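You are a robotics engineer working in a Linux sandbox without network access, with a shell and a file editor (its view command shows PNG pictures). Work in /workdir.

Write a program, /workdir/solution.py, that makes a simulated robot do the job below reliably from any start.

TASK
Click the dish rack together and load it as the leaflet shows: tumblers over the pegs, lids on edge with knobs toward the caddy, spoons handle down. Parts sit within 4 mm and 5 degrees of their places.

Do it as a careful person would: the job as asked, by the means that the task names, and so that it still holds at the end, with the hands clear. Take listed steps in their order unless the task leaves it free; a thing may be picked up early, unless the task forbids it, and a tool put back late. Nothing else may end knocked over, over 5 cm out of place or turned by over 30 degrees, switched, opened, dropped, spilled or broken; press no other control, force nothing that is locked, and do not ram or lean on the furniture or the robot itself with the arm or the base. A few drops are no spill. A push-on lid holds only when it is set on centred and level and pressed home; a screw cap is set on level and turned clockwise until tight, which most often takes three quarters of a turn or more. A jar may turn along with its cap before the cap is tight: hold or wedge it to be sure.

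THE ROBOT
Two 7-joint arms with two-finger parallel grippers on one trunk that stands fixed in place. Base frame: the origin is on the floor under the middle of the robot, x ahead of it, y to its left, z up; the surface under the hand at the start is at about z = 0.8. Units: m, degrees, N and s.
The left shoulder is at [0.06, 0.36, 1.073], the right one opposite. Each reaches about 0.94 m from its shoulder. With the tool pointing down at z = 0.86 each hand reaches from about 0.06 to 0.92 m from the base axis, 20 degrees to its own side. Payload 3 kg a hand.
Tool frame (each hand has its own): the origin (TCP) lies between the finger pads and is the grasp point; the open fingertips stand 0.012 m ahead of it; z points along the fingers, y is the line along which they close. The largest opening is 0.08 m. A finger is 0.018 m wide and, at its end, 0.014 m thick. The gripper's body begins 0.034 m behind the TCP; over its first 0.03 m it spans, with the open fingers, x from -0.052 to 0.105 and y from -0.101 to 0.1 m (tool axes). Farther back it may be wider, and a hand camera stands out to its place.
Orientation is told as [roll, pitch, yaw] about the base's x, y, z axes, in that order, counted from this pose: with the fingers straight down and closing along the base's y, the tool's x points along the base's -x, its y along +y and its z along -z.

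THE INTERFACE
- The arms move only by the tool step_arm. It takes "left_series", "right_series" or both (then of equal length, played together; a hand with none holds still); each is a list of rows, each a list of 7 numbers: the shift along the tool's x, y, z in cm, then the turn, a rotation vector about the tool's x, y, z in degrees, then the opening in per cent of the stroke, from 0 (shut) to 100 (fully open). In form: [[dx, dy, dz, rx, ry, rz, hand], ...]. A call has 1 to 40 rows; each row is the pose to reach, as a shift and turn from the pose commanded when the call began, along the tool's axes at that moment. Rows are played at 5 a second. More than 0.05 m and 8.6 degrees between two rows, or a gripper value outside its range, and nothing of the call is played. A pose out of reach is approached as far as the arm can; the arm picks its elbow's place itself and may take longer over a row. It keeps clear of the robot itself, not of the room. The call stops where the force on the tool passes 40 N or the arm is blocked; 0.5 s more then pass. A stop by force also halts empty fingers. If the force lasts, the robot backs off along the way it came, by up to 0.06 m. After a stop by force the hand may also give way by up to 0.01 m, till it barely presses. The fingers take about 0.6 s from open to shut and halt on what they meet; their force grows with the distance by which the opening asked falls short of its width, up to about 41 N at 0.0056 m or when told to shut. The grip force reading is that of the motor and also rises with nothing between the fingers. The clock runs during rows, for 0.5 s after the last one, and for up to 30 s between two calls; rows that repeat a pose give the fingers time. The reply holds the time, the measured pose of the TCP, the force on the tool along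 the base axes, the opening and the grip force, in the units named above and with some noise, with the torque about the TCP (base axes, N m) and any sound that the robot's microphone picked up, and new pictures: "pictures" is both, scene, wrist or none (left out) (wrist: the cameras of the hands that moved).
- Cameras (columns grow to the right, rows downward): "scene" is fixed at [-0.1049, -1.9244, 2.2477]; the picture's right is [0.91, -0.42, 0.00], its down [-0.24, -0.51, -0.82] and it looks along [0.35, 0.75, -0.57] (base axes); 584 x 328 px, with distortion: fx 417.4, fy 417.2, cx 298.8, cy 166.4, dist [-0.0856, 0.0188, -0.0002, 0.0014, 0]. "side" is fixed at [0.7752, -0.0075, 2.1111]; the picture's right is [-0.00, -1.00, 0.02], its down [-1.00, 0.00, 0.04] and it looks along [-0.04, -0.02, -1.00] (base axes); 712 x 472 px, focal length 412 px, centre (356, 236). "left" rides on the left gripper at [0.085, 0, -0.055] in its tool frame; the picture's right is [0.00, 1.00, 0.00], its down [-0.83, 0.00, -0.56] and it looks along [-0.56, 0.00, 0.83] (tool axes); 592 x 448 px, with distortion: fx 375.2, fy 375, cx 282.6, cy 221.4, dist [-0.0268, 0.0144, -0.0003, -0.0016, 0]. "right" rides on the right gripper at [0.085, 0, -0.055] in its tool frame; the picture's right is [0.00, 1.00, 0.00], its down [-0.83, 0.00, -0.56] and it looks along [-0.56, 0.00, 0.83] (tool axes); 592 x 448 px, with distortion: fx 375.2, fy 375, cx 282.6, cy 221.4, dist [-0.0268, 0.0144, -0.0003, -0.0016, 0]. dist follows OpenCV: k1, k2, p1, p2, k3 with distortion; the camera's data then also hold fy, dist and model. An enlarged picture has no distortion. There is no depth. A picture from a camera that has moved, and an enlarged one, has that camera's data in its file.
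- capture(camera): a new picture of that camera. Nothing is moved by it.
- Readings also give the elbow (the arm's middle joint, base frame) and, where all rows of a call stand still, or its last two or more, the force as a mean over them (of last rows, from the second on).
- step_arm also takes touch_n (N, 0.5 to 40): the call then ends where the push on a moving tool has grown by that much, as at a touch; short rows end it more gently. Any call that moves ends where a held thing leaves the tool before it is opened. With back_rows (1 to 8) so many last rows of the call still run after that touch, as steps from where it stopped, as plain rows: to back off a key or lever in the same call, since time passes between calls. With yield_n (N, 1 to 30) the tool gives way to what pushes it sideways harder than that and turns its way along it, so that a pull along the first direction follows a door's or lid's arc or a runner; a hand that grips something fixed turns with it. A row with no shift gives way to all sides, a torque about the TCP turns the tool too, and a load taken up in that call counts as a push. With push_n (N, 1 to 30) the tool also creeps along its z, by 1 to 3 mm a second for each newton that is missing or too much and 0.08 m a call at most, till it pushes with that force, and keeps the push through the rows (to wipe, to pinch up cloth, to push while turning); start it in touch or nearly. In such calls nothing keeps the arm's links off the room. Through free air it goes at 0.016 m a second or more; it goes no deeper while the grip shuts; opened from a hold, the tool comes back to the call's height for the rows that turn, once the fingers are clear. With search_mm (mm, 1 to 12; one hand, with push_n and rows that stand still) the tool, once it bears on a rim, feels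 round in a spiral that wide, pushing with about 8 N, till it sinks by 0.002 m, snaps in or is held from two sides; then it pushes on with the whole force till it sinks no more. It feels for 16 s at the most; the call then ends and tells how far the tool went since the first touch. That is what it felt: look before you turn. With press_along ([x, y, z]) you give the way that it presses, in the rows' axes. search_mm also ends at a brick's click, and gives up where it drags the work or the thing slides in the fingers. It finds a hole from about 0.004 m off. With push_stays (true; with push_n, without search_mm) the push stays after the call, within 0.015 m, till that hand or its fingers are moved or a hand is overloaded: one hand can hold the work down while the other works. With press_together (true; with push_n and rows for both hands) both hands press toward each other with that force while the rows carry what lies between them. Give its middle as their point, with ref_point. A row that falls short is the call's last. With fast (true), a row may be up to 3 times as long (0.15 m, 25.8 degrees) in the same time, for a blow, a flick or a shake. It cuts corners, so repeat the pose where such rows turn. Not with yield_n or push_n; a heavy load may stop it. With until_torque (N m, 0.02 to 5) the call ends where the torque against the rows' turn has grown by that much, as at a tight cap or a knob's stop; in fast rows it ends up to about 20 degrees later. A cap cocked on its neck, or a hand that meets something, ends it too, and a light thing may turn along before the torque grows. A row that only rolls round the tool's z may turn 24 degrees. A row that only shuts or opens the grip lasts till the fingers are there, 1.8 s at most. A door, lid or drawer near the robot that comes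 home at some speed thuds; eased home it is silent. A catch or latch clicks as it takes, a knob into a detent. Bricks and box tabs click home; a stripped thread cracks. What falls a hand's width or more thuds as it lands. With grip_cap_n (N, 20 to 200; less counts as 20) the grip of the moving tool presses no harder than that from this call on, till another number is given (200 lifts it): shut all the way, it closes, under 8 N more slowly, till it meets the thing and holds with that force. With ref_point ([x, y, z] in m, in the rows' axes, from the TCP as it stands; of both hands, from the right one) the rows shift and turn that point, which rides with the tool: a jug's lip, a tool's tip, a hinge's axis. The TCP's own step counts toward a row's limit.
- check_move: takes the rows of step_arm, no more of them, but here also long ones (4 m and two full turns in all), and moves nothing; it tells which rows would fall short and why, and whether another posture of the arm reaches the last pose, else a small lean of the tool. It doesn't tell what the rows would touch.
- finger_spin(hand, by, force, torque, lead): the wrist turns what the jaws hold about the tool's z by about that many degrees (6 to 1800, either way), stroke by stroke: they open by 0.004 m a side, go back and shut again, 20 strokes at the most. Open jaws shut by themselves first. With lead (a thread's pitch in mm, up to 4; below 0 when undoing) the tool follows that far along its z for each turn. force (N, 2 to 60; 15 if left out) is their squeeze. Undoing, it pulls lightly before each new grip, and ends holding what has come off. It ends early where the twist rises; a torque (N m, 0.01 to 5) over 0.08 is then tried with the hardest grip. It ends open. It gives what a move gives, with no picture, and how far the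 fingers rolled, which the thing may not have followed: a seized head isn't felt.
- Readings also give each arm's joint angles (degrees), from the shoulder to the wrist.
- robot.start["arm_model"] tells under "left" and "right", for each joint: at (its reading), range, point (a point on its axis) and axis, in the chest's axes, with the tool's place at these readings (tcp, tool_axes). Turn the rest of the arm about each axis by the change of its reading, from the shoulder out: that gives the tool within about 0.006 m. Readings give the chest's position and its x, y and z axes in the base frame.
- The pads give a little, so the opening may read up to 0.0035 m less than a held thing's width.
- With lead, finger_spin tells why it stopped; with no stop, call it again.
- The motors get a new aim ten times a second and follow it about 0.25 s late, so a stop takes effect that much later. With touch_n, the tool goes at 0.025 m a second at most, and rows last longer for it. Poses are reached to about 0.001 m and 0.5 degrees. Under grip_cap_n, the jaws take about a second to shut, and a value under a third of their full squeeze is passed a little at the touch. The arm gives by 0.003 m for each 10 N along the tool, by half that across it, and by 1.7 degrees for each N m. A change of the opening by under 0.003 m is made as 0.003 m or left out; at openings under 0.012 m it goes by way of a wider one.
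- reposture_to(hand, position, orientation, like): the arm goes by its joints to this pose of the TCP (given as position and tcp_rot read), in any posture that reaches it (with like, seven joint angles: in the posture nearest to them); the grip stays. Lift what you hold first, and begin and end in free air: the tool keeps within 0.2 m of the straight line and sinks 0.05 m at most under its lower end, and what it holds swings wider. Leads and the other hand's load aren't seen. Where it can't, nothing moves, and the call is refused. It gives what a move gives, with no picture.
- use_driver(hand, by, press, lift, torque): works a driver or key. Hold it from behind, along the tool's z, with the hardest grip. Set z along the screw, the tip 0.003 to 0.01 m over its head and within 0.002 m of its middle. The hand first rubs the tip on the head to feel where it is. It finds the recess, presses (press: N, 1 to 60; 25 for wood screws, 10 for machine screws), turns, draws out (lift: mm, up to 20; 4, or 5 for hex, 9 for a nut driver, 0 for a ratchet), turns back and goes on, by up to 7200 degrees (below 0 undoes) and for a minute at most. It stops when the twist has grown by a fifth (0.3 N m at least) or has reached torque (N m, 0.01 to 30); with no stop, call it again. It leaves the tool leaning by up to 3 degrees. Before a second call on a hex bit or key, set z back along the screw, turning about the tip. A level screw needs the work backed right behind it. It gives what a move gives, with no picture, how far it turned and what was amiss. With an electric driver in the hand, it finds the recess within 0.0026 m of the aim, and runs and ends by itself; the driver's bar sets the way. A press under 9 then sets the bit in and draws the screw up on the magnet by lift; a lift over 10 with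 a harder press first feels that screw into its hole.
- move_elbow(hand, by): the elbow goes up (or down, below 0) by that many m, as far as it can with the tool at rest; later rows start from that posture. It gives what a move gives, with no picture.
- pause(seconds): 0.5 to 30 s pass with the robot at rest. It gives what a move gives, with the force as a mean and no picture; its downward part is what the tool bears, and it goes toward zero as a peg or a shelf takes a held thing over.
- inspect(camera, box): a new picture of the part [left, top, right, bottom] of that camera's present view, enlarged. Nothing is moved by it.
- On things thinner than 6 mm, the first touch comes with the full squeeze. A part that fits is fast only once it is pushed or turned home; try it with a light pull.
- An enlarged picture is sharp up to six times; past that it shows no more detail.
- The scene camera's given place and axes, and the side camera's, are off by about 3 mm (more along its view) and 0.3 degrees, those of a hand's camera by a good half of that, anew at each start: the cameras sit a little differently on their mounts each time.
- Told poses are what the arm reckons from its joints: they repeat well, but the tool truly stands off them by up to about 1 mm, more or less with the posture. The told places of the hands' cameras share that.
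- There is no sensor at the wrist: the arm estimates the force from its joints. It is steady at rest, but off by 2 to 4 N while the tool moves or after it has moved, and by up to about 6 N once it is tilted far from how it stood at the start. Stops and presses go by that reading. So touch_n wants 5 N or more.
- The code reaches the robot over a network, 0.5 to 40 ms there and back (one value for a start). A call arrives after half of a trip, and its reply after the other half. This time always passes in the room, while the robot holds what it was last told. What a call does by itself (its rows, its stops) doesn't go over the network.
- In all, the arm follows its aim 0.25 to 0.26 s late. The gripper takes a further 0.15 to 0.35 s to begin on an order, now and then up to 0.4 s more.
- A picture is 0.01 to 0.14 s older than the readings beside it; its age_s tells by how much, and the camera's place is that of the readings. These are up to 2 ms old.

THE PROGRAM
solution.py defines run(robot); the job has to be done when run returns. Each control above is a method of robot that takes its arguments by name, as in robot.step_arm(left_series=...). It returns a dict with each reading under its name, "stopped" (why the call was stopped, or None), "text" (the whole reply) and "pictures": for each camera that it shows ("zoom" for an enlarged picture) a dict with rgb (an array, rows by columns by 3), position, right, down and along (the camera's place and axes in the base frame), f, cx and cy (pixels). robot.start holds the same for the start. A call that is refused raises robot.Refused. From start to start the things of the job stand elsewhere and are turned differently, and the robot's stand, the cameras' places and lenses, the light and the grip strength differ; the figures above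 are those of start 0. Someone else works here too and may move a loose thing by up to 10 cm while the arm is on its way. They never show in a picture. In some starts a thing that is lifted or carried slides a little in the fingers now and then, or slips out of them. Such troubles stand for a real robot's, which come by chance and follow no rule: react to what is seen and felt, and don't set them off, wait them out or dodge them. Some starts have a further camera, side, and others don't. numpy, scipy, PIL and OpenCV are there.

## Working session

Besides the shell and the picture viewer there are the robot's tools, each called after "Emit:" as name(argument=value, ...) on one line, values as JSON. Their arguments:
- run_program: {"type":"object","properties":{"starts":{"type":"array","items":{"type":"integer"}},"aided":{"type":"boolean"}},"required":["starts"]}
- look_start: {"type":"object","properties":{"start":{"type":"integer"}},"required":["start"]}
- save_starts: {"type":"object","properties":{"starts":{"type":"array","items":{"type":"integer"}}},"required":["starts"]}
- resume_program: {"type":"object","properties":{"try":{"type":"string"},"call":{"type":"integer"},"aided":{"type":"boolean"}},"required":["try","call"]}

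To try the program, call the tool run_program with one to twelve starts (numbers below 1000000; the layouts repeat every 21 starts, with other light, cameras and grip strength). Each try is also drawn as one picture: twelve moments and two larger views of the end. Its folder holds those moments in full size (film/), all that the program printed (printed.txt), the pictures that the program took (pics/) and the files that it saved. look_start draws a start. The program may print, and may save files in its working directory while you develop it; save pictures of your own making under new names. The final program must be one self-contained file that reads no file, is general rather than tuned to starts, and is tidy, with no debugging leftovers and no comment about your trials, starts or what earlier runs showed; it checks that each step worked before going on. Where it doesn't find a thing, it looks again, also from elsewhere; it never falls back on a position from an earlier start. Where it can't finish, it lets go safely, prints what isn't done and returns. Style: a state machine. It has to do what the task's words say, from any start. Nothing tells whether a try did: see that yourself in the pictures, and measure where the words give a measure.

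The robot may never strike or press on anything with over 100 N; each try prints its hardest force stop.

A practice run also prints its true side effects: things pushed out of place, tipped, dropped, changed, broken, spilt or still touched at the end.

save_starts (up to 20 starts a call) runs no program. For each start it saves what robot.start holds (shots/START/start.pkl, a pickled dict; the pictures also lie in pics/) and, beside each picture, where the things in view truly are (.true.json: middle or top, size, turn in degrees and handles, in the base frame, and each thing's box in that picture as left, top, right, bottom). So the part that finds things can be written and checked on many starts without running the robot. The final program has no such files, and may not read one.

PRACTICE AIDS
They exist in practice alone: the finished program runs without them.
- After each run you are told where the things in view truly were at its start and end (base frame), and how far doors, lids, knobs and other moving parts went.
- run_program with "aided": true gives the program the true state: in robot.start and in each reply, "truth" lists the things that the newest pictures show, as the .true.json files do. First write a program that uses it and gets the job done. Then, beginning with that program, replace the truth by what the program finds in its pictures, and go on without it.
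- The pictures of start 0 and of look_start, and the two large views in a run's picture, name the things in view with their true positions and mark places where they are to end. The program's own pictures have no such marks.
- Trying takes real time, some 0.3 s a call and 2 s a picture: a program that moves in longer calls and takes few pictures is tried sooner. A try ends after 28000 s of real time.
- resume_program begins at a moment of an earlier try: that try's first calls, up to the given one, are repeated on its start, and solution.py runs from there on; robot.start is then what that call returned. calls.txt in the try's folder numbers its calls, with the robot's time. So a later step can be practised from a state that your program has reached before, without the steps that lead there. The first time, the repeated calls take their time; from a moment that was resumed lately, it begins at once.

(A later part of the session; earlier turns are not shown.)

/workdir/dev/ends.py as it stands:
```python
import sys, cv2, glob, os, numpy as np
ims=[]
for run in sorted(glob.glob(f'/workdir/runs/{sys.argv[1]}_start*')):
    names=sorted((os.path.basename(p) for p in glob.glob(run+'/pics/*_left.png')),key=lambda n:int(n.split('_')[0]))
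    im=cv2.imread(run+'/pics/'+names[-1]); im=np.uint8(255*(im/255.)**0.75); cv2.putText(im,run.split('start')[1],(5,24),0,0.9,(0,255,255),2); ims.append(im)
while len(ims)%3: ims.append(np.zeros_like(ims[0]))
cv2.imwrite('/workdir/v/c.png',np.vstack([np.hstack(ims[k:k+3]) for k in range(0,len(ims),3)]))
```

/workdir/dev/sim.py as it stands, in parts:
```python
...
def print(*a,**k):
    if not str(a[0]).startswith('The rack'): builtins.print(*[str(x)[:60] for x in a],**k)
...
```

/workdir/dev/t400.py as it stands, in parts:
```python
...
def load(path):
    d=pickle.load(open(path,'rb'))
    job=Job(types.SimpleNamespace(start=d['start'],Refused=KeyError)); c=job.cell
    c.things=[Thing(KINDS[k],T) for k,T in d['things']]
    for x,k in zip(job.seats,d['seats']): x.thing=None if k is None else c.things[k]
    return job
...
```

Emit:
run_program(starts=[342,343,344,345,346,347,348,349,350,351,352,353])

```text
start 342: the program ran to its end; ended at 971 s after 594 calls; force stops 0; side effects: none; picture: runs/060_start342/film.png
truly, at the start (base frame, m): rack base middle [0.884, -0.117, 0.829], turned 109.0 degrees; small tumbler middle [0.457, -0.474, 0.844], turned -91.0 degrees; small tumbler middle [0.455, -0.579, 0.844], turned -91.0 degrees; small tumbler middle [0.453, -0.684, 0.844], turned -91.0 degrees; small tumbler middle [0.552, -0.476, 0.844], turned -91.0 degrees; small tumbler middle [0.55, -0.581, 0.844], turned -91.0 degrees; small tumbler middle [0.548, -0.686, 0.844], turned -91.0 degrees; rack basket middle [0.906, 0.239, 0.837], turned 75.0 degrees; large washed lid middle [0.846, -0.497, 0.823], turned -91.0 degrees; large washed lid middle [0.856, -0.677, 0.823], turned 84.0 degrees; small washed lid middle [0.676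, -0.499, 0.823], turned -91.0 degrees; small washed lid middle [0.656, -0.692, 0.823], turned -94.0 degrees; spoon caddy middle [0.527, 0.317, 0.842], turned 164.0 degrees; red-handled spoon middle [0.538, -0.071, 0.805], turned 94.0 degrees; red-handled spoon middle [0.547, -0.143, 0.805], turned 85.0 degrees; red-handled spoon middle [0.509, -0.21, 0.805], turned 89.0 degrees
truly, at the end (base frame, m): rack base middle [0.76, -0.109, 0.829], turned 0.0 degrees; small tumbler middle [0.808, -0.108, 0.854], turned 15.0 degrees; small tumbler middle [0.711, -0.008, 0.854], turned -76.0 degrees; small tumbler middle [0.712, -0.208, 0.854], turned 30.0 degrees; small tumbler middle [0.808, -0.008, 0.854], turned -152.0 degrees; small tumbler middle [0.808, -0.208, 0.854], turned -2.0 degrees; small tumbler middle [0.713, -0.108, 0.854], turned -61.0 degrees; rack basket middle [0.76, -0.109, 0.979], turned 180.0 degrees; large washed lid middle [0.76, 0.015, 1.04], turned 179.0 degrees; large washed lid middle [0.76, -0.055, 1.04], turned -2.0 degrees; small washed lid middle [0.76, -0.124, 1.023], turned 177.0 degrees; small washed lid middle [0.759, -0.194, 1.023], turned 152.0 degrees; spoon caddy middle [0.759, -0.265, 1.003], turned 180.0 degrees; red-handled spoon middle [0.678, -0.264, 1.045], turned 179.0 degrees; red-handled spoon middle [0.837, -0.266, 1.045], turned 179.0 degrees; red-handled spoon middle [0.758, -0.264, 1.045], turned 179.0 degrees
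The rack is clicked together and loaded.

start 343: the program ran to its end; ended at 1078 s after 687 calls; force stops 0; side effects: none; picture: runs/060_start343/film.png
truly, at the start (base frame, m): rack base middle [0.881, -0.051, 0.829], turned 87.0 degrees; small tumbler middle [0.469, -0.415, 0.844], turned -88.0 degrees; small tumbler middle [0.473, -0.52, 0.844], turned -88.0 degrees; small tumbler middle [0.477, -0.625, 0.844], turned -88.0 degrees; small tumbler middle [0.564, -0.412, 0.844], turned -88.0 degrees; small tumbler middle [0.568, -0.516, 0.844], turned -88.0 degrees; small tumbler middle [0.572, -0.621, 0.844], turned -88.0 degrees; rack basket middle [0.844, 0.265, 0.837], turned 104.0 degrees; large washed lid middle [0.86, -0.416, 0.823], turned -88.0 degrees; large washed lid middle [0.866, -0.601, 0.823], turned -88.0 degrees; small washed lid middle [0.69, -0.427, 0.823], turned -88.0 degrees; small washed lid middle [0.696, -0.592, 0.823], turned -88.0 degrees; spoon caddy middle [0.506, 0.419, 0.842], turned -63.0 degrees; red-handled spoon middle [0.512, 0.03, 0.805], turned 90.0 degrees; red-handled spoon middle [0.52, -0.027, 0.805], turned 84.0 degrees; red-handled spoon middle [0.543, -0.098, 0.805], turned 100.0 degrees
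truly, at the end (base frame, m): rack base middle [0.77, -0.09, 0.829], turned 7.0 degrees; small tumbler middle [0.818, -0.084, 0.854], turned 8.0 degrees; small tumbler middle [0.709, 0.005, 0.854], turned -95.0 degrees; small tumbler middle [0.736, -0.195, 0.854], turned -50.0 degrees; small tumbler middle [0.805, 0.015, 0.854], turned -157.0 degrees; small tumbler middle [0.83, -0.184, 0.854], turned -4.0 degrees; small tumbler middle [0.723, -0.097, 0.854], turned -64.0 degrees; rack basket middle [0.77, -0.091, 0.979], turned -173.0 degrees; large washed lid middle [0.755, 0.032, 1.04], turned -173.0 degrees; large washed lid middle [0.763, -0.037, 1.04], turned -174.0 degrees; small washed lid middle [0.772, -0.106, 1.023], turned -177.0 degrees; small washed lid middle [0.781, -0.175, 1.023], turned -178.0 degrees; spoon caddy middle [0.791, -0.246, 1.003], turned -173.0 degrees; red-handled spoon middle [0.713, -0.264, 1.045], turned -173.0 degrees; red-handled spoon middle [0.751, -0.251, 1.045], turned -173.0 degrees; red-handled spoon middle [0.792, -0.254, 1.045], turned -175.0 degrees
The rack is clicked together and loaded.

start 344: the program ran to its end; ended at 966 s after 594 calls; force stops 0; side effects: none; picture: runs/060_start344/film.png
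truly, at the start (base frame, m): rack base middle [0.725, -0.098, 0.829], turned -180.0 degrees; small tumbler middle [0.466, -0.378, 0.844], turned -92.0 degrees; small tumbler middle [0.463, -0.483, 0.844], turned -92.0 degrees; small tumbler middle [0.46, -0.588, 0.844], turned -92.0 degrees; small tumbler middle [0.561, -0.381, 0.844], turned -92.0 degrees; small tumbler middle [0.558, -0.486, 0.844], turned -92.0 degrees; small tumbler middle [0.555, -0.591, 0.844], turned -92.0 degrees; rack basket middle [0.814, 0.363, 0.837], turned 162.0 degrees; large washed lid middle [0.855, -0.404, 0.823], turned -92.0 degrees; large washed lid middle [0.85, -0.589, 0.823], turned -92.0 degrees; small washed lid middle [0.697, -0.371, 0.823], turned -7.0 degrees; small washed lid middle [0.68, -0.569, 0.823], turned -92.0 degrees; spoon caddy middle [0.565, 0.466, 0.842], turned -66.0 degrees; red-handled spoon middle [0.509, 0.036, 0.805], turned 82.0 degrees; red-handled spoon middle [0.509, -0.032, 0.805], turned 94.0 degrees; red-handled spoon middle [0.504, -0.105, 0.805], turned 93.0 degrees
truly, at the end (base frame, m): rack base middle [0.761, -0.09, 0.829], turned -180.0 degrees; small tumbler middle [0.808, -0.09, 0.854], turned -1.0 degrees; small tumbler middle [0.712, 0.01, 0.854], turned -107.0 degrees; small tumbler middle [0.713, -0.19, 0.854], turned 14.0 degrees; small tumbler middle [0.809, 0.01, 0.854], turned -151.0 degrees; small tumbler middle [0.809, -0.189, 0.854], turned -2.0 degrees; small tumbler middle [0.712, -0.09, 0.854], turned -77.0 degrees; rack basket middle [0.761, -0.091, 0.979], turned 180.0 degrees; large washed lid middle [0.761, 0.033, 1.04], turned -180.0 degrees; large washed lid middle [0.761, -0.037, 1.04], turned 179.0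 degrees; small washed lid middle [0.761, -0.106, 1.023], turned 179.0 degrees; small washed lid middle [0.761, -0.176, 1.023], turned 178.0 degrees; spoon caddy middle [0.759, -0.246, 1.003], turned -180.0 degrees; red-handled spoon middle [0.679, -0.246, 1.045], turned -180.0 degrees; red-handled spoon middle [0.719, -0.245, 1.045], turned -180.0 degrees; red-handled spoon middle [0.759, -0.246, 1.045], turned -180.0 degrees
The rack is clicked together and loaded.

start 345: the program ran to its end; ended at 928 s after 596 calls; force stops 0; side effects: none; picture: runs/060_start345/film.png
truly, at the start (base frame, m): rack base middle [0.801, -0.079, 0.829], turned 174.0 degrees; small tumbler middle [0.472, -0.402, 0.844], turned -88.0 degrees; small tumbler middle [0.474, -0.507, 0.844], turned -88.0 degrees; small tumbler middle [0.477, -0.612, 0.844], turned -88.0 degrees; small tumbler middle [0.566, -0.4, 0.844], turned -88.0 degrees; small tumbler middle [0.569, -0.505, 0.844], turned -88.0 degrees; small tumbler middle [0.572, -0.61, 0.844], turned -88.0 degrees; rack basket middle [0.89, 0.345, 0.837], turned -179.0 degrees; large washed lid middle [0.862, -0.407, 0.823], turned -88.0 degrees; large washed lid middle [0.869, -0.666, 0.823], turned -179.0 degrees; small washed lid middle [0.692, -0.381, 0.823], turned -178.0 degrees; small washed lid middle [0.696, -0.581, 0.823], turned -88.0 degrees; spoon caddy middle [0.593, 0.481, 0.842], turned -138.0 degrees; red-handled spoon middle [0.562, 0.023, 0.805], turned 82.0 degrees; red-handled spoon middle [0.52, -0.039, 0.805], turned 88.0 degrees; red-handled spoon middle [0.491, -0.099, 0.805], turned 86.0 degrees
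truly, at the end (base frame, m): rack base middle [0.77, -0.09, 0.829], turned 176.0 degrees; small tumbler middle [0.818, -0.093, 0.854], turned 13.0 degrees; small tumbler middle [0.73, 0.014, 0.854], turned -79.0 degrees; small tumbler middle [0.714, -0.187, 0.854], turned 28.0 degrees; small tumbler middle [0.826, 0.007, 0.854], turned -168.0 degrees; small tumbler middle [0.812, -0.192, 0.854], turned -18.0 degrees; small tumbler middle [0.722, -0.087, 0.854], turned -80.0 degrees; rack basket middle [0.771, -0.091, 0.979], turned 176.0 degrees; large washed lid middle [0.779, 0.033, 1.04], turned 176.0 degrees; large washed lid middle [0.774, -0.037, 1.04], turned 177.0 degrees; small washed lid middle [0.77, -0.106, 1.023], turned -7.0 degrees; small washed lid middle [0.765, -0.175, 1.023], turned 173.0 degrees; spoon caddy middle [0.76, -0.247, 1.003], turned 176.0 degrees; red-handled spoon middle [0.682, -0.239, 1.045], turned 176.0 degrees; red-handled spoon middle [0.721, -0.242, 1.045], turned 176.0 degrees; red-handled spoon middle [0.761, -0.245, 1.045], turned 177.0 degrees
The rack is clicked together and loaded.

start 346: the program ran to its end; ended at 950 s after 577 calls; force stops 0; side effects: none; picture: runs/060_start346/film.png
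truly, at the start (base frame, m): rack base middle [0.833, -0.039, 0.829], turned -104.0 degrees; small tumbler middle [0.45, -0.441, 0.844], turned -90.0 degrees; small tumbler middle [0.451, -0.546, 0.844], turned -90.0 degrees; small tumbler middle [0.452, -0.651, 0.844], turned -90.0 degrees; small tumbler middle [0.545, -0.44, 0.844], turned -90.0 degrees; small tumbler middle [0.546, -0.545, 0.844], turned -90.0 degrees; small tumbler middle [0.547, -0.65, 0.844], turned -90.0 degrees; rack basket middle [0.845, 0.35, 0.837], turned -176.0 degrees; large washed lid middle [0.86, -0.335, 0.822], turned -86.0 degrees; large washed lid middle [0.842, -0.637, 0.823], turned -90.0 degrees; small washed lid middle [0.7, -0.362, 0.823], turned 1.0 degrees; small washed lid middle [0.672, -0.624, 0.823], turned -90.0 degrees; spoon caddy middle [0.543, 0.402, 0.842], turned 81.0 degrees; red-handled spoon middle [0.509, 0.029, 0.805], turned 94.0 degrees; red-handled spoon middle [0.523, -0.045, 0.805], turned 95.0 degrees; red-handled spoon middle [0.525, -0.11, 0.805], turned 84.0 degrees
truly, at the end (base frame, m): rack base middle [0.76, -0.062, 0.829], turned -176.0 degrees; small tumbler middle [0.808, -0.059, 0.854], turned 16.0 degrees; small tumbler middle [0.707, 0.037, 0.854], turned -70.0 degrees; small tumbler middle [0.717, -0.164, 0.854], turned 38.0 degrees; small tumbler middle [0.803, 0.042, 0.854], turned -160.0 degrees; small tumbler middle [0.814, -0.157, 0.854], turned -9.0 degrees; small tumbler middle [0.713, -0.065, 0.854], turned -57.0 degrees; rack basket middle [0.76, -0.062, 0.979], turned -176.0 degrees; large washed lid middle [0.752, 0.062, 1.04], turned -175.0 degrees; large washed lid middle [0.756, -0.008, 1.04], turned -178.0 degrees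; small washed lid middle [0.761, -0.077, 1.023], turned 179.0 degrees; small washed lid middle [0.765, -0.147, 1.023], turned -178.0 degrees; spoon caddy middle [0.77, -0.217, 1.003], turned 4.0 degrees; red-handled spoon middle [0.691, -0.222, 1.045], turned -176.0 degrees; red-handled spoon middle [0.731, -0.22, 1.045], turned -177.0 degrees; red-handled spoon middle [0.807, -0.216, 1.045], turned -177.0 degrees
The rack is clicked together and loaded.

start 347: the program ran to its end; ended at 1567 s after 869 calls; force stops 0; side effects: none; picture: runs/060_start347/film.png
truly, at the start (base frame, m): rack base middle [0.785, -0.135, 0.829], turned -172.0 degrees; small tumbler middle [0.47, -0.467, 0.844], turned -88.0 degrees; small tumbler middle [0.473, -0.572, 0.844], turned -88.0 degrees; small tumbler middle [0.477, -0.677, 0.844], turned -88.0 degrees; small tumbler middle [0.565, -0.464, 0.844], turned -88.0 degrees; small tumbler middle [0.568, -0.569, 0.844], turned -88.0 degrees; small tumbler middle [0.572, -0.674, 0.844], turned -88.0 degrees; rack basket middle [0.899, 0.313, 0.837], turned -84.0 degrees; large washed lid middle [0.86, -0.469, 0.823], turned -88.0 degrees; large washed lid middle [0.866, -0.654, 0.823], turned -88.0 degrees; small washed lid middle [0.687, -0.45, 0.823], turned 70.0 degrees; small washed lid middle [0.689, -0.623, 0.823], turned -102.0 degrees; spoon caddy middle [0.576, 0.383, 0.842], turned -151.0 degrees; red-handled spoon middle [0.525, -0.017, 0.805], turned 101.0 degrees; red-handled spoon middle [0.485, -0.098, 0.805], turned 87.0 degrees; red-handled spoon middle [0.533, -0.154, 0.805], turned 89.0 degrees
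truly, at the end (base frame, m): rack base middle [0.761, -0.099, 0.829], turned -180.0 degrees; small tumbler middle [0.809, -0.099, 0.854], turned 17.0 degrees; small tumbler middle [0.712, 0.001, 0.854], turned -72.0 degrees; small tumbler middle [0.713, -0.099, 0.854], turned -60.0 degrees; small tumbler middle [0.809, 0.002, 0.854], turned -147.0 degrees; small tumbler middle [0.809, -0.198, 0.854], turned -13.0 degrees; small tumbler middle [0.609, -0.491, 0.829], turned -159.0 degrees; rack basket middle [0.899, 0.313, 0.837], turned -84.0 degrees; large washed lid middle [0.86, -0.469, 0.823], turned -88.0 degrees; large washed lid middle [0.866, -0.654, 0.823], turned -88.0 degrees; small washed lid middle [0.687, -0.45, 0.823], turned 70.0 degrees; small washed lid middle [0.689, -0.623, 0.823], turned -102.0 degrees; spoon caddy middle [0.576, 0.383, 0.842], turned -151.0 degrees; red-handled spoon middle [0.525, -0.017, 0.805], turned 101.0 degrees; red-handled spoon middle [0.485, -0.098, 0.805], turned 87.0 degrees; red-handled spoon middle [0.533, -0.154, 0.805], turned 89.0 degrees
grasp: the tumbler has left the hand
carry: the tumbler has left the hand
approach: the tumbler is no longer where it was
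approach: the tumbler is no longer where it was
approach: the tumbler is no longer where it was
approach: the tumbler is no longer where it was
approach: the tumbler is no longer where it was
grasp: the jaws missed the tumbler
Not done: tumbler 6, basket, lid 1, lid 2, lid 3, lid 4, caddy, spoon 1, spoon 2, spoon 3, spoon 4, spoon 5

start 348: the program ran to its end; ended at 1142 s after 714 calls; force stops 0; side effects: none; picture: runs/060_start348/film.png
truly, at the start (base frame, m): rack base middle [0.738, -0.05, 0.829], turned 180.0 degrees; small tumbler middle [0.47, -0.35, 0.844], turned -88.0 degrees; small tumbler middle [0.473, -0.455, 0.844], turned -88.0 degrees; small tumbler middle [0.476, -0.56, 0.844], turned -88.0 degrees; small tumbler middle [0.565, -0.347, 0.844], turned -88.0 degrees; small tumbler middle [0.568, -0.452, 0.844], turned -88.0 degrees; small tumbler middle [0.571, -0.557, 0.844], turned -88.0 degrees; rack basket middle [0.907, 0.381, 0.837], turned -170.0 degrees; large washed lid middle [0.861, -0.354, 0.823], turned -88.0 degrees; large washed lid middle [0.866, -0.539, 0.823], turned -88.0 degrees; small washed lid middle [0.691, -0.364, 0.823], turned -88.0 degrees; small washed lid middle [0.699, -0.605, 0.823], turned 93.0 degrees; spoon caddy middle [0.55, 0.454, 0.842], turned -19.0 degrees; red-handled spoon middle [0.519, 0.115, 0.805], turned 99.0 degrees; red-handled spoon middle [0.52, 0.026, 0.805], turned 84.0 degrees; red-handled spoon middle [0.496, -0.057, 0.805], turned 92.0 degrees
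truly, at the end (base frame, m): rack base middle [0.76, -0.049, 0.829], turned -180.0 degrees; small tumbler middle [0.807, -0.049, 0.854], turned -28.0 degrees; small tumbler middle [0.712, 0.052, 0.854], turned -105.0 degrees; small tumbler middle [0.711, -0.149, 0.854], turned 17.0 degrees; small tumbler middle [0.808, 0.052, 0.854], turned -164.0 degrees; small tumbler middle [0.808, -0.149, 0.854], turned -13.0 degrees; small tumbler middle [0.712, -0.049, 0.854], turned -74.0 degrees; rack basket middle [0.76, -0.05, 0.979], turned -180.0 degrees; large washed lid middle [0.76, 0.07, 1.036], turned 180.0 degrees; large washed lid middle [0.76, 0.0, 1.036], turned 173.0 degrees; small washed lid middle [0.76, -0.067, 1.02], turned 175.0 degrees; small washed lid middle [0.76, -0.135, 1.023], turned 179.0 degrees; spoon caddy middle [0.761, -0.206, 1.003], turned -180.0 degrees; red-handled spoon middle [0.68, -0.206, 1.045], turned -180.0 degrees; red-handled spoon middle [0.722, -0.205, 1.045], turned -180.0 degrees; red-handled spoon middle [0.76, -0.206, 1.045], turned -180.0 degrees
grasp: the caddy has left the hand
grasp: the spoon has left the hand
The rack is clicked together and loaded.

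start 349: the program ran to its end; ended at 978 s after 589 calls; force stops 0; side effects: none; picture: runs/060_start349/film.png
truly, at the start (base frame, m): rack base middle [0.756, -0.013, 0.829], turned 6.0 degrees; small tumbler middle [0.453, -0.325, 0.844], turned -88.0 degrees; small tumbler middle [0.456, -0.43, 0.844], turned -88.0 degrees; small tumbler middle [0.459, -0.535, 0.844], turned -88.0 degrees; small tumbler middle [0.548, -0.322, 0.844], turned -88.0 degrees; small tumbler middle [0.551, -0.427, 0.844], turned -88.0 degrees; small tumbler middle [0.554, -0.532, 0.844], turned -88.0 degrees; rack basket middle [0.924, 0.425, 0.837], turned -44.0 degrees; large washed lid middle [0.843, -0.327, 0.823], turned -88.0 degrees; large washed lid middle [0.868, -0.585, 0.823], turned 180.0 degrees; small washed lid middle [0.673, -0.338, 0.823], turned -88.0 degrees; small washed lid middle [0.679, -0.503, 0.823], turned -88.0 degrees; spoon caddy middle [0.424, 0.364, 0.842], turned 93.0 degrees; red-handled spoon middle [0.522, 0.148, 0.805], turned 90.0 degrees; red-handled spoon middle [0.505, 0.091, 0.805], turned 83.0 degrees; red-handled spoon middle [0.495, 0.024, 0.805], turned 94.0 degrees
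truly, at the end (base frame, m): rack base middle [0.761, -0.031, 0.829], turned 0.0 degrees; small tumbler middle [0.809, -0.031, 0.854], turned -31.0 degrees; small tumbler middle [0.714, 0.069, 0.854], turned -1.0 degrees; small tumbler middle [0.713, -0.13, 0.854], turned 17.0 degrees; small tumbler middle [0.81, 0.07, 0.854], turned -164.0 degrees; small tumbler middle [0.808, -0.13, 0.854], turned -13.0 degrees; small tumbler middle [0.714, -0.03, 0.854], turned 17.0 degrees; rack basket middle [0.762, -0.03, 0.979], turned 180.0 degrees; large washed lid middle [0.762, 0.094, 1.04], turned -180.0 degrees; large washed lid middle [0.762, 0.024, 1.04], turned -179.0 degrees; small washed lid middle [0.762, -0.045, 1.023], turned 179.0 degrees; small washed lid middle [0.761, -0.116, 1.023], turned 175.0 degrees; spoon caddy middle [0.762, -0.186, 1.003], turned 0.0 degrees; red-handled spoon middle [0.681, -0.184, 1.045], turned 180.0 degrees; red-handled spoon middle [0.722, -0.186, 1.045], turned -180.0 degrees; red-handled spoon middle [0.762, -0.185, 1.045], turned -180.0 degrees
The rack is clicked together and loaded.

start 350: the program ran to its end; ended at 983 s after 633 calls; force stops 0; side effects: none; picture: runs/060_start350/film.png
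truly, at the start (base frame, m): rack base middle [0.807, -0.172, 0.829], turned -7.0 degrees; small tumbler middle [0.468, -0.446, 0.844], turned -91.0 degrees; small tumbler middle [0.467, -0.55, 0.844], turned -91.0 degrees; small tumbler middle [0.465, -0.655, 0.844], turned -91.0 degrees; small tumbler middle [0.563, -0.447, 0.844], turned -91.0 degrees; small tumbler middle [0.562, -0.552, 0.844], turned -91.0 degrees; small tumbler middle [0.56, -0.657, 0.844], turned -91.0 degrees; rack basket middle [0.868, 0.289, 0.837], turned -166.0 degrees; large washed lid middle [0.85, -0.49, 0.823], turned -180.0 degrees; large washed lid middle [0.856, -0.706, 0.823], turned 178.0 degrees; small washed lid middle [0.689, -0.489, 0.823], turned 93.0 degrees; small washed lid middle [0.693, -0.753, 0.823], turned -96.0 degrees; spoon caddy middle [0.547, 0.39, 0.842], turned -179.0 degrees; red-handled spoon middle [0.488, -0.022, 0.805], turned 82.0 degrees; red-handled spoon middle [0.534, -0.089, 0.805], turned 87.0 degrees; red-handled spoon middle [0.553, -0.149, 0.805], turned 94.0 degrees
truly, at the end (base frame, m): rack base middle [0.77, -0.121, 0.829], turned 0.0 degrees; small tumbler middle [0.817, -0.121, 0.854], turned -122.0 degrees; small tumbler middle [0.722, -0.02, 0.854], turned -74.0 degrees; small tumbler middle [0.723, -0.221, 0.854], turned 25.0 degrees; small tumbler middle [0.818, -0.02, 0.854], turned -152.0 degrees; small tumbler middle [0.819, -0.221, 0.854], turned -120.0 degrees; small tumbler middle [0.723, -0.121, 0.854], turned -60.0 degrees; rack basket middle [0.771, -0.121, 0.979], turned -180.0 degrees; large washed lid middle [0.771, 0.004, 1.04], turned -178.0 degrees; large washed lid middle [0.771, -0.067, 1.04], turned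 -178.0 degrees; small washed lid middle [0.771, -0.135, 1.023], turned -1.0 degrees; small washed lid middle [0.772, -0.205, 1.023], turned 179.0 degrees; spoon caddy middle [0.772, -0.277, 1.003], turned -180.0 degrees; red-handled spoon middle [0.692, -0.276, 1.045], turned -178.0 degrees; red-handled spoon middle [0.733, -0.276, 1.045], turned -179.0 degrees; red-handled spoon middle [0.812, -0.276, 1.045], turned -179.0 degrees
approach: the tumbler is no longer where it was
The rack is clicked together and loaded.

start 351: the program ran to its end; ended at 1138 s after 702 calls; force stops 0; side effects: none; picture: runs/060_start351/film.png
truly, at the start (base frame, m): rack base middle [0.775, -0.187, 0.829], turned -3.0 degrees; small tumbler middle [0.456, -0.512, 0.844], turned -87.0 degrees; small tumbler middle [0.461, -0.617, 0.844], turned -87.0 degrees; small tumbler middle [0.467, -0.722, 0.844], turned -87.0 degrees; small tumbler middle [0.55, -0.507, 0.844], turned -87.0 degrees; small tumbler middle [0.556, -0.612, 0.844], turned -87.0 degrees; small tumbler middle [0.562, -0.717, 0.844], turned -87.0 degrees; rack basket middle [0.839, 0.212, 0.837], turned 66.0 degrees; large washed lid middle [0.846, -0.506, 0.823], turned -87.0 degrees; large washed lid middle [0.856, -0.691, 0.823], turned -87.0 degrees; small washed lid middle [0.676, -0.52, 0.823], turned -87.0 degrees; small washed lid middle [0.685, -0.759, 0.823], turned 116.0 degrees; spoon caddy middle [0.517, 0.322, 0.842], turned -88.0 degrees; red-handled spoon middle [0.497, -0.079, 0.805], turned 83.0 degrees; red-handled spoon middle [0.508, -0.15, 0.805], turned 87.0 degrees; red-handled spoon middle [0.512, -0.2, 0.805], turned 90.0 degrees
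truly, at the end (base frame, m): rack base middle [0.761, -0.14, 0.829], turned 0.0 degrees; small tumbler middle [0.809, -0.139, 0.854], turned 3.0 degrees; small tumbler middle [0.712, -0.04, 0.854], turned -74.0 degrees; small tumbler middle [0.714, -0.24, 0.854], turned -57.0 degrees; small tumbler middle [0.809, -0.039, 0.854], turned -147.0 degrees; small tumbler middle [0.81, -0.24, 0.854], turned -12.0 degrees; small tumbler middle [0.713, -0.141, 0.854], turned -58.0 degrees; rack basket middle [0.761, -0.141, 0.979], turned -180.0 degrees; large washed lid middle [0.761, -0.017, 1.04], turned -180.0 degrees; large washed lid middle [0.761, -0.087, 1.04], turned 179.0 degrees; small washed lid middle [0.761, -0.156, 1.023], turned 180.0 degrees; small washed lid middle [0.762, -0.226, 1.023], turned -177.0 degrees; spoon caddy middle [0.762, -0.297, 1.003], turned -180.0 degrees; red-handled spoon middle [0.682, -0.296, 1.045], turned -180.0 degrees; red-handled spoon middle [0.723, -0.298, 1.045], turned -180.0 degrees; red-handled spoon middle [0.801, -0.297, 1.045], turned -179.0 degrees
grasp: the tumbler has left the hand
grasp: the large lid has left the hand
The rack is clicked together and loaded.

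start 352: the program ran to its end; ended at 993 s after 613 calls; force stops 0; side effects: none; picture: runs/060_start352/film.png
truly, at the start (base frame, m): rack base middle [0.757, -0.117, 0.829], turned -177.0 degrees; small tumbler middle [0.461, -0.404, 0.844], turned -90.0 degrees; small tumbler middle [0.462, -0.509, 0.844], turned -90.0 degrees; small tumbler middle [0.463, -0.614, 0.844], turned -90.0 degrees; small tumbler middle [0.556, -0.404, 0.844], turned -90.0 degrees; small tumbler middle [0.557, -0.509, 0.844], turned -90.0 degrees; small tumbler middle [0.558, -0.614, 0.844], turned -90.0 degrees; rack basket middle [0.906, 0.289, 0.837], turned -4.0 degrees; large washed lid middle [0.852, -0.416, 0.823], turned -90.0 degrees; large washed lid middle [0.853, -0.601, 0.823], turned -90.0 degrees; small washed lid middle [0.682, -0.423, 0.823], turned -90.0 degrees; small washed lid middle [0.683, -0.588, 0.823], turned -90.0 degrees; spoon caddy middle [0.667, 0.406, 0.842], turned -75.0 degrees; red-handled spoon middle [0.492, 0.055, 0.805], turned 88.0 degrees; red-handled spoon middle [0.483, -0.016, 0.805], turned 90.0 degrees; red-handled spoon middle [0.536, -0.071, 0.805], turned 85.0 degrees
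truly, at the end (base frame, m): rack base middle [0.762, -0.1, 0.829], turned -180.0 degrees; small tumbler middle [0.809, -0.099, 0.854], turned 3.0 degrees; small tumbler middle [0.713, 0.0, 0.854], turned -89.0 degrees; small tumbler middle [0.714, -0.2, 0.854], turned 28.0 degrees; small tumbler middle [0.809, 0.001, 0.854], turned -147.0 degrees; small tumbler middle [0.81, -0.199, 0.854], turned -1.0 degrees; small tumbler middle [0.714, -0.1, 0.854], turned -75.0 degrees; rack basket middle [0.761, -0.101, 0.979], turned -180.0 degrees; large washed lid middle [0.76, 0.024, 1.04], turned -180.0 degrees; large washed lid middle [0.761, -0.046, 1.04], turned 180.0 degrees; small washed lid middle [0.761, -0.115, 1.023], turned 180.0 degrees; small washed lid middle [0.761, -0.185, 1.023], turned 179.0 degrees; spoon caddy middle [0.762, -0.257, 1.003], turned 180.0 degrees; red-handled spoon middle [0.68, -0.256, 1.045], turned 177.0 degrees; red-handled spoon middle [0.72, -0.255, 1.045], turned -180.0 degrees; red-handled spoon middle [0.76, -0.255, 1.045], turned 180.0 degrees
The rack is clicked together and loaded.

start 353: the program ran to its end; ended at 964 s after 599 calls; force stops 0; side effects: none; picture: runs/060_start353/film.png
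truly, at the start (base frame, m): rack base middle [0.731, -0.092, 0.829], turned 178.0 degrees; small tumbler middle [0.47, -0.387, 0.844], turned -93.0 degrees; small tumbler middle [0.465, -0.492, 0.844], turned -93.0 degrees; small tumbler middle [0.46, -0.597, 0.844], turned -93.0 degrees; small tumbler middle [0.564, -0.392, 0.844], turned -93.0 degrees; small tumbler middle [0.56, -0.497, 0.844], turned -93.0 degrees; small tumbler middle [0.555, -0.601, 0.844], turned -93.0 degrees; rack basket middle [0.869, 0.246, 0.837], turned -96.0 degrees; large washed lid middle [0.858, -0.42, 0.823], turned -93.0 degrees; large washed lid middle [0.85, -0.605, 0.823], turned -93.0 degrees; small washed lid middle [0.688, -0.417, 0.823], turned -93.0 degrees; small washed lid middle [0.681, -0.582, 0.823], turned -93.0 degrees; spoon caddy middle [0.561, 0.446, 0.842], turned -138.0 degrees; red-handled spoon middle [0.49, 0.03, 0.805], turned 78.0 degrees; red-handled spoon middle [0.511, -0.048, 0.805], turned 90.0 degrees; red-handled spoon middle [0.501, -0.104, 0.805], turned 85.0 degrees
truly, at the end (base frame, m): rack base middle [0.76, -0.09, 0.829], turned -180.0 degrees; small tumbler middle [0.808, -0.091, 0.854], turned 0.0 degrees; small tumbler middle [0.711, 0.009, 0.854], turned -91.0 degrees; small tumbler middle [0.712, -0.191, 0.854], turned 15.0 degrees; small tumbler middle [0.807, 0.011, 0.854], turned -150.0 degrees; small tumbler middle [0.809, -0.19, 0.854], turned -3.0 degrees; small tumbler middle [0.711, -0.091, 0.854], turned -73.0 degrees; rack basket middle [0.761, -0.091, 0.979], turned -180.0 degrees; large washed lid middle [0.76, 0.033, 1.04], turned -179.0 degrees; large washed lid middle [0.761, -0.036, 1.04], turned 180.0 degrees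; small washed lid middle [0.761, -0.106, 1.022], turned 178.0 degrees; small washed lid middle [0.762, -0.175, 1.023], turned 179.0 degrees; spoon caddy middle [0.761, -0.244, 1.003], turned -179.0 degrees; red-handled spoon middle [0.683, -0.247, 1.045], turned -179.0 degrees; red-handled spoon middle [0.723, -0.253, 1.045], turned -180.0 degrees; red-handled spoon middle [0.762, -0.245, 1.045], turned -179.0 degrees
The rack is clicked together and loaded.
```

```bash
cd /workdir && python - <<'EOF'
import json,glob,os
for p in sorted(glob.glob('runs/060_start347/pics/*t.json'),key=lambda p:int(os.path.basename(p).split('_')[0])):
    n=os.path.basename(p)[:-5]; d=json.load(open(p))
    if int(n.split('_')[0])>230 and d['position'][2]<1.1: print(n,[round(x,3) for x in d['position']],[round(x,2) for x in d['along']])
EOF
```

```text
232_right [0.667, -0.081, 0.994] [0.36, 0.62, -0.69]
235_right [0.665, -0.08, 0.967] [0.37, 0.64, -0.68]
243_right [0.665, -0.081, 1.013] [0.36, 0.63, -0.68]
248_right [0.491, -0.697, 1.026] [0.54, 0.16, -0.83]
250_right [0.491, -0.698, 0.96] [0.54, 0.16, -0.83]
297_right [0.491, -0.699, 1.026] [0.54, 0.15, -0.83]
299_right [0.49, -0.699, 0.96] [0.54, 0.15, -0.83]
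346_right [0.397, -0.701, 1.025] [0.54, 0.16, -0.82]
348_right [0.395, -0.7, 0.96] [0.54, 0.16, -0.83]
357_right [0.654, -0.16, 1.012] [0.4, 0.4, -0.83]
358_left [0.761, 0.166, 1.08] [-0.14, -0.81, -0.57]
360_right [0.653, -0.159, 0.993] [0.4, 0.41, -0.82]
361_left [0.761, 0.166, 1.08] [-0.14, -0.81, -0.57]
368_right [0.654, -0.159, 1.038] [0.4, 0.4, -0.83]
369_left [0.761, 0.166, 1.08] [-0.14, -0.81, -0.57]
444_right [0.614, -0.506, 1.034] [-0.07, 0.26, -0.96]
447_left [0.457, -0.225, 0.945] [0.47, -0.81, -0.34]
560_right [0.615, -0.502, 1.033] [-0.11, 0.21, -0.97]
563_left [0.455, -0.227, 0.943] [0.47, -0.81, -0.34]
642_right [0.609, -0.508, 1.032] [-0.06, 0.26, -0.96]
645_left [0.454, -0.226, 0.943] [0.47, -0.81, -0.34]
686_right [0.599, -0.509, 1.032] [0.04, 0.26, -0.96]
689_left [0.455, -0.226, 0.942] [0.47, -0.81, -0.34]
766_right [0.619, -0.503, 1.034] [-0.15, 0.22, -0.96]
769_left [0.456, -0.225, 0.945] [0.47, -0.81, -0.34]
810_right [0.614, -0.5, 1.032] [-0.11, 0.19, -0.98]
813_left [0.456, -0.226, 0.943] [0.47, -0.82, -0.34]
817_right [0.614, -0.499, 0.968] [-0.1, 0.2, -0.98]
```

```bash
cd /workdir && ls && cmp solution.py sol_v13.py && wc -l src/*.py && python dev/ends.py 060
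```

```text
E3.pkl
__pycache__
cal.py
dev
dv.py
fitshape.py
fs2.py
m1.py
m2.py
m3.py
mk.sh
mont.py
pics
runs
shots
sol_v10.py
sol_v11.py
sol_v12.py
sol_v13.py
solution.py
src
src_v1
src_v10
src_v11
src_v12
src_v13
src_v2
src_v3
src_v4
src_v5
src_v6
src_v7
src_v8
src_v9
start0
summ.py
sv
v
   106 src/00_head.py
    76 src/10_shapes.py
   348 src/15_parts.py
   545 src/20_vision.py
    99 src/30_kin.py
   335 src/40_arm.py
   625 src/50_job.py
  2134 total
```

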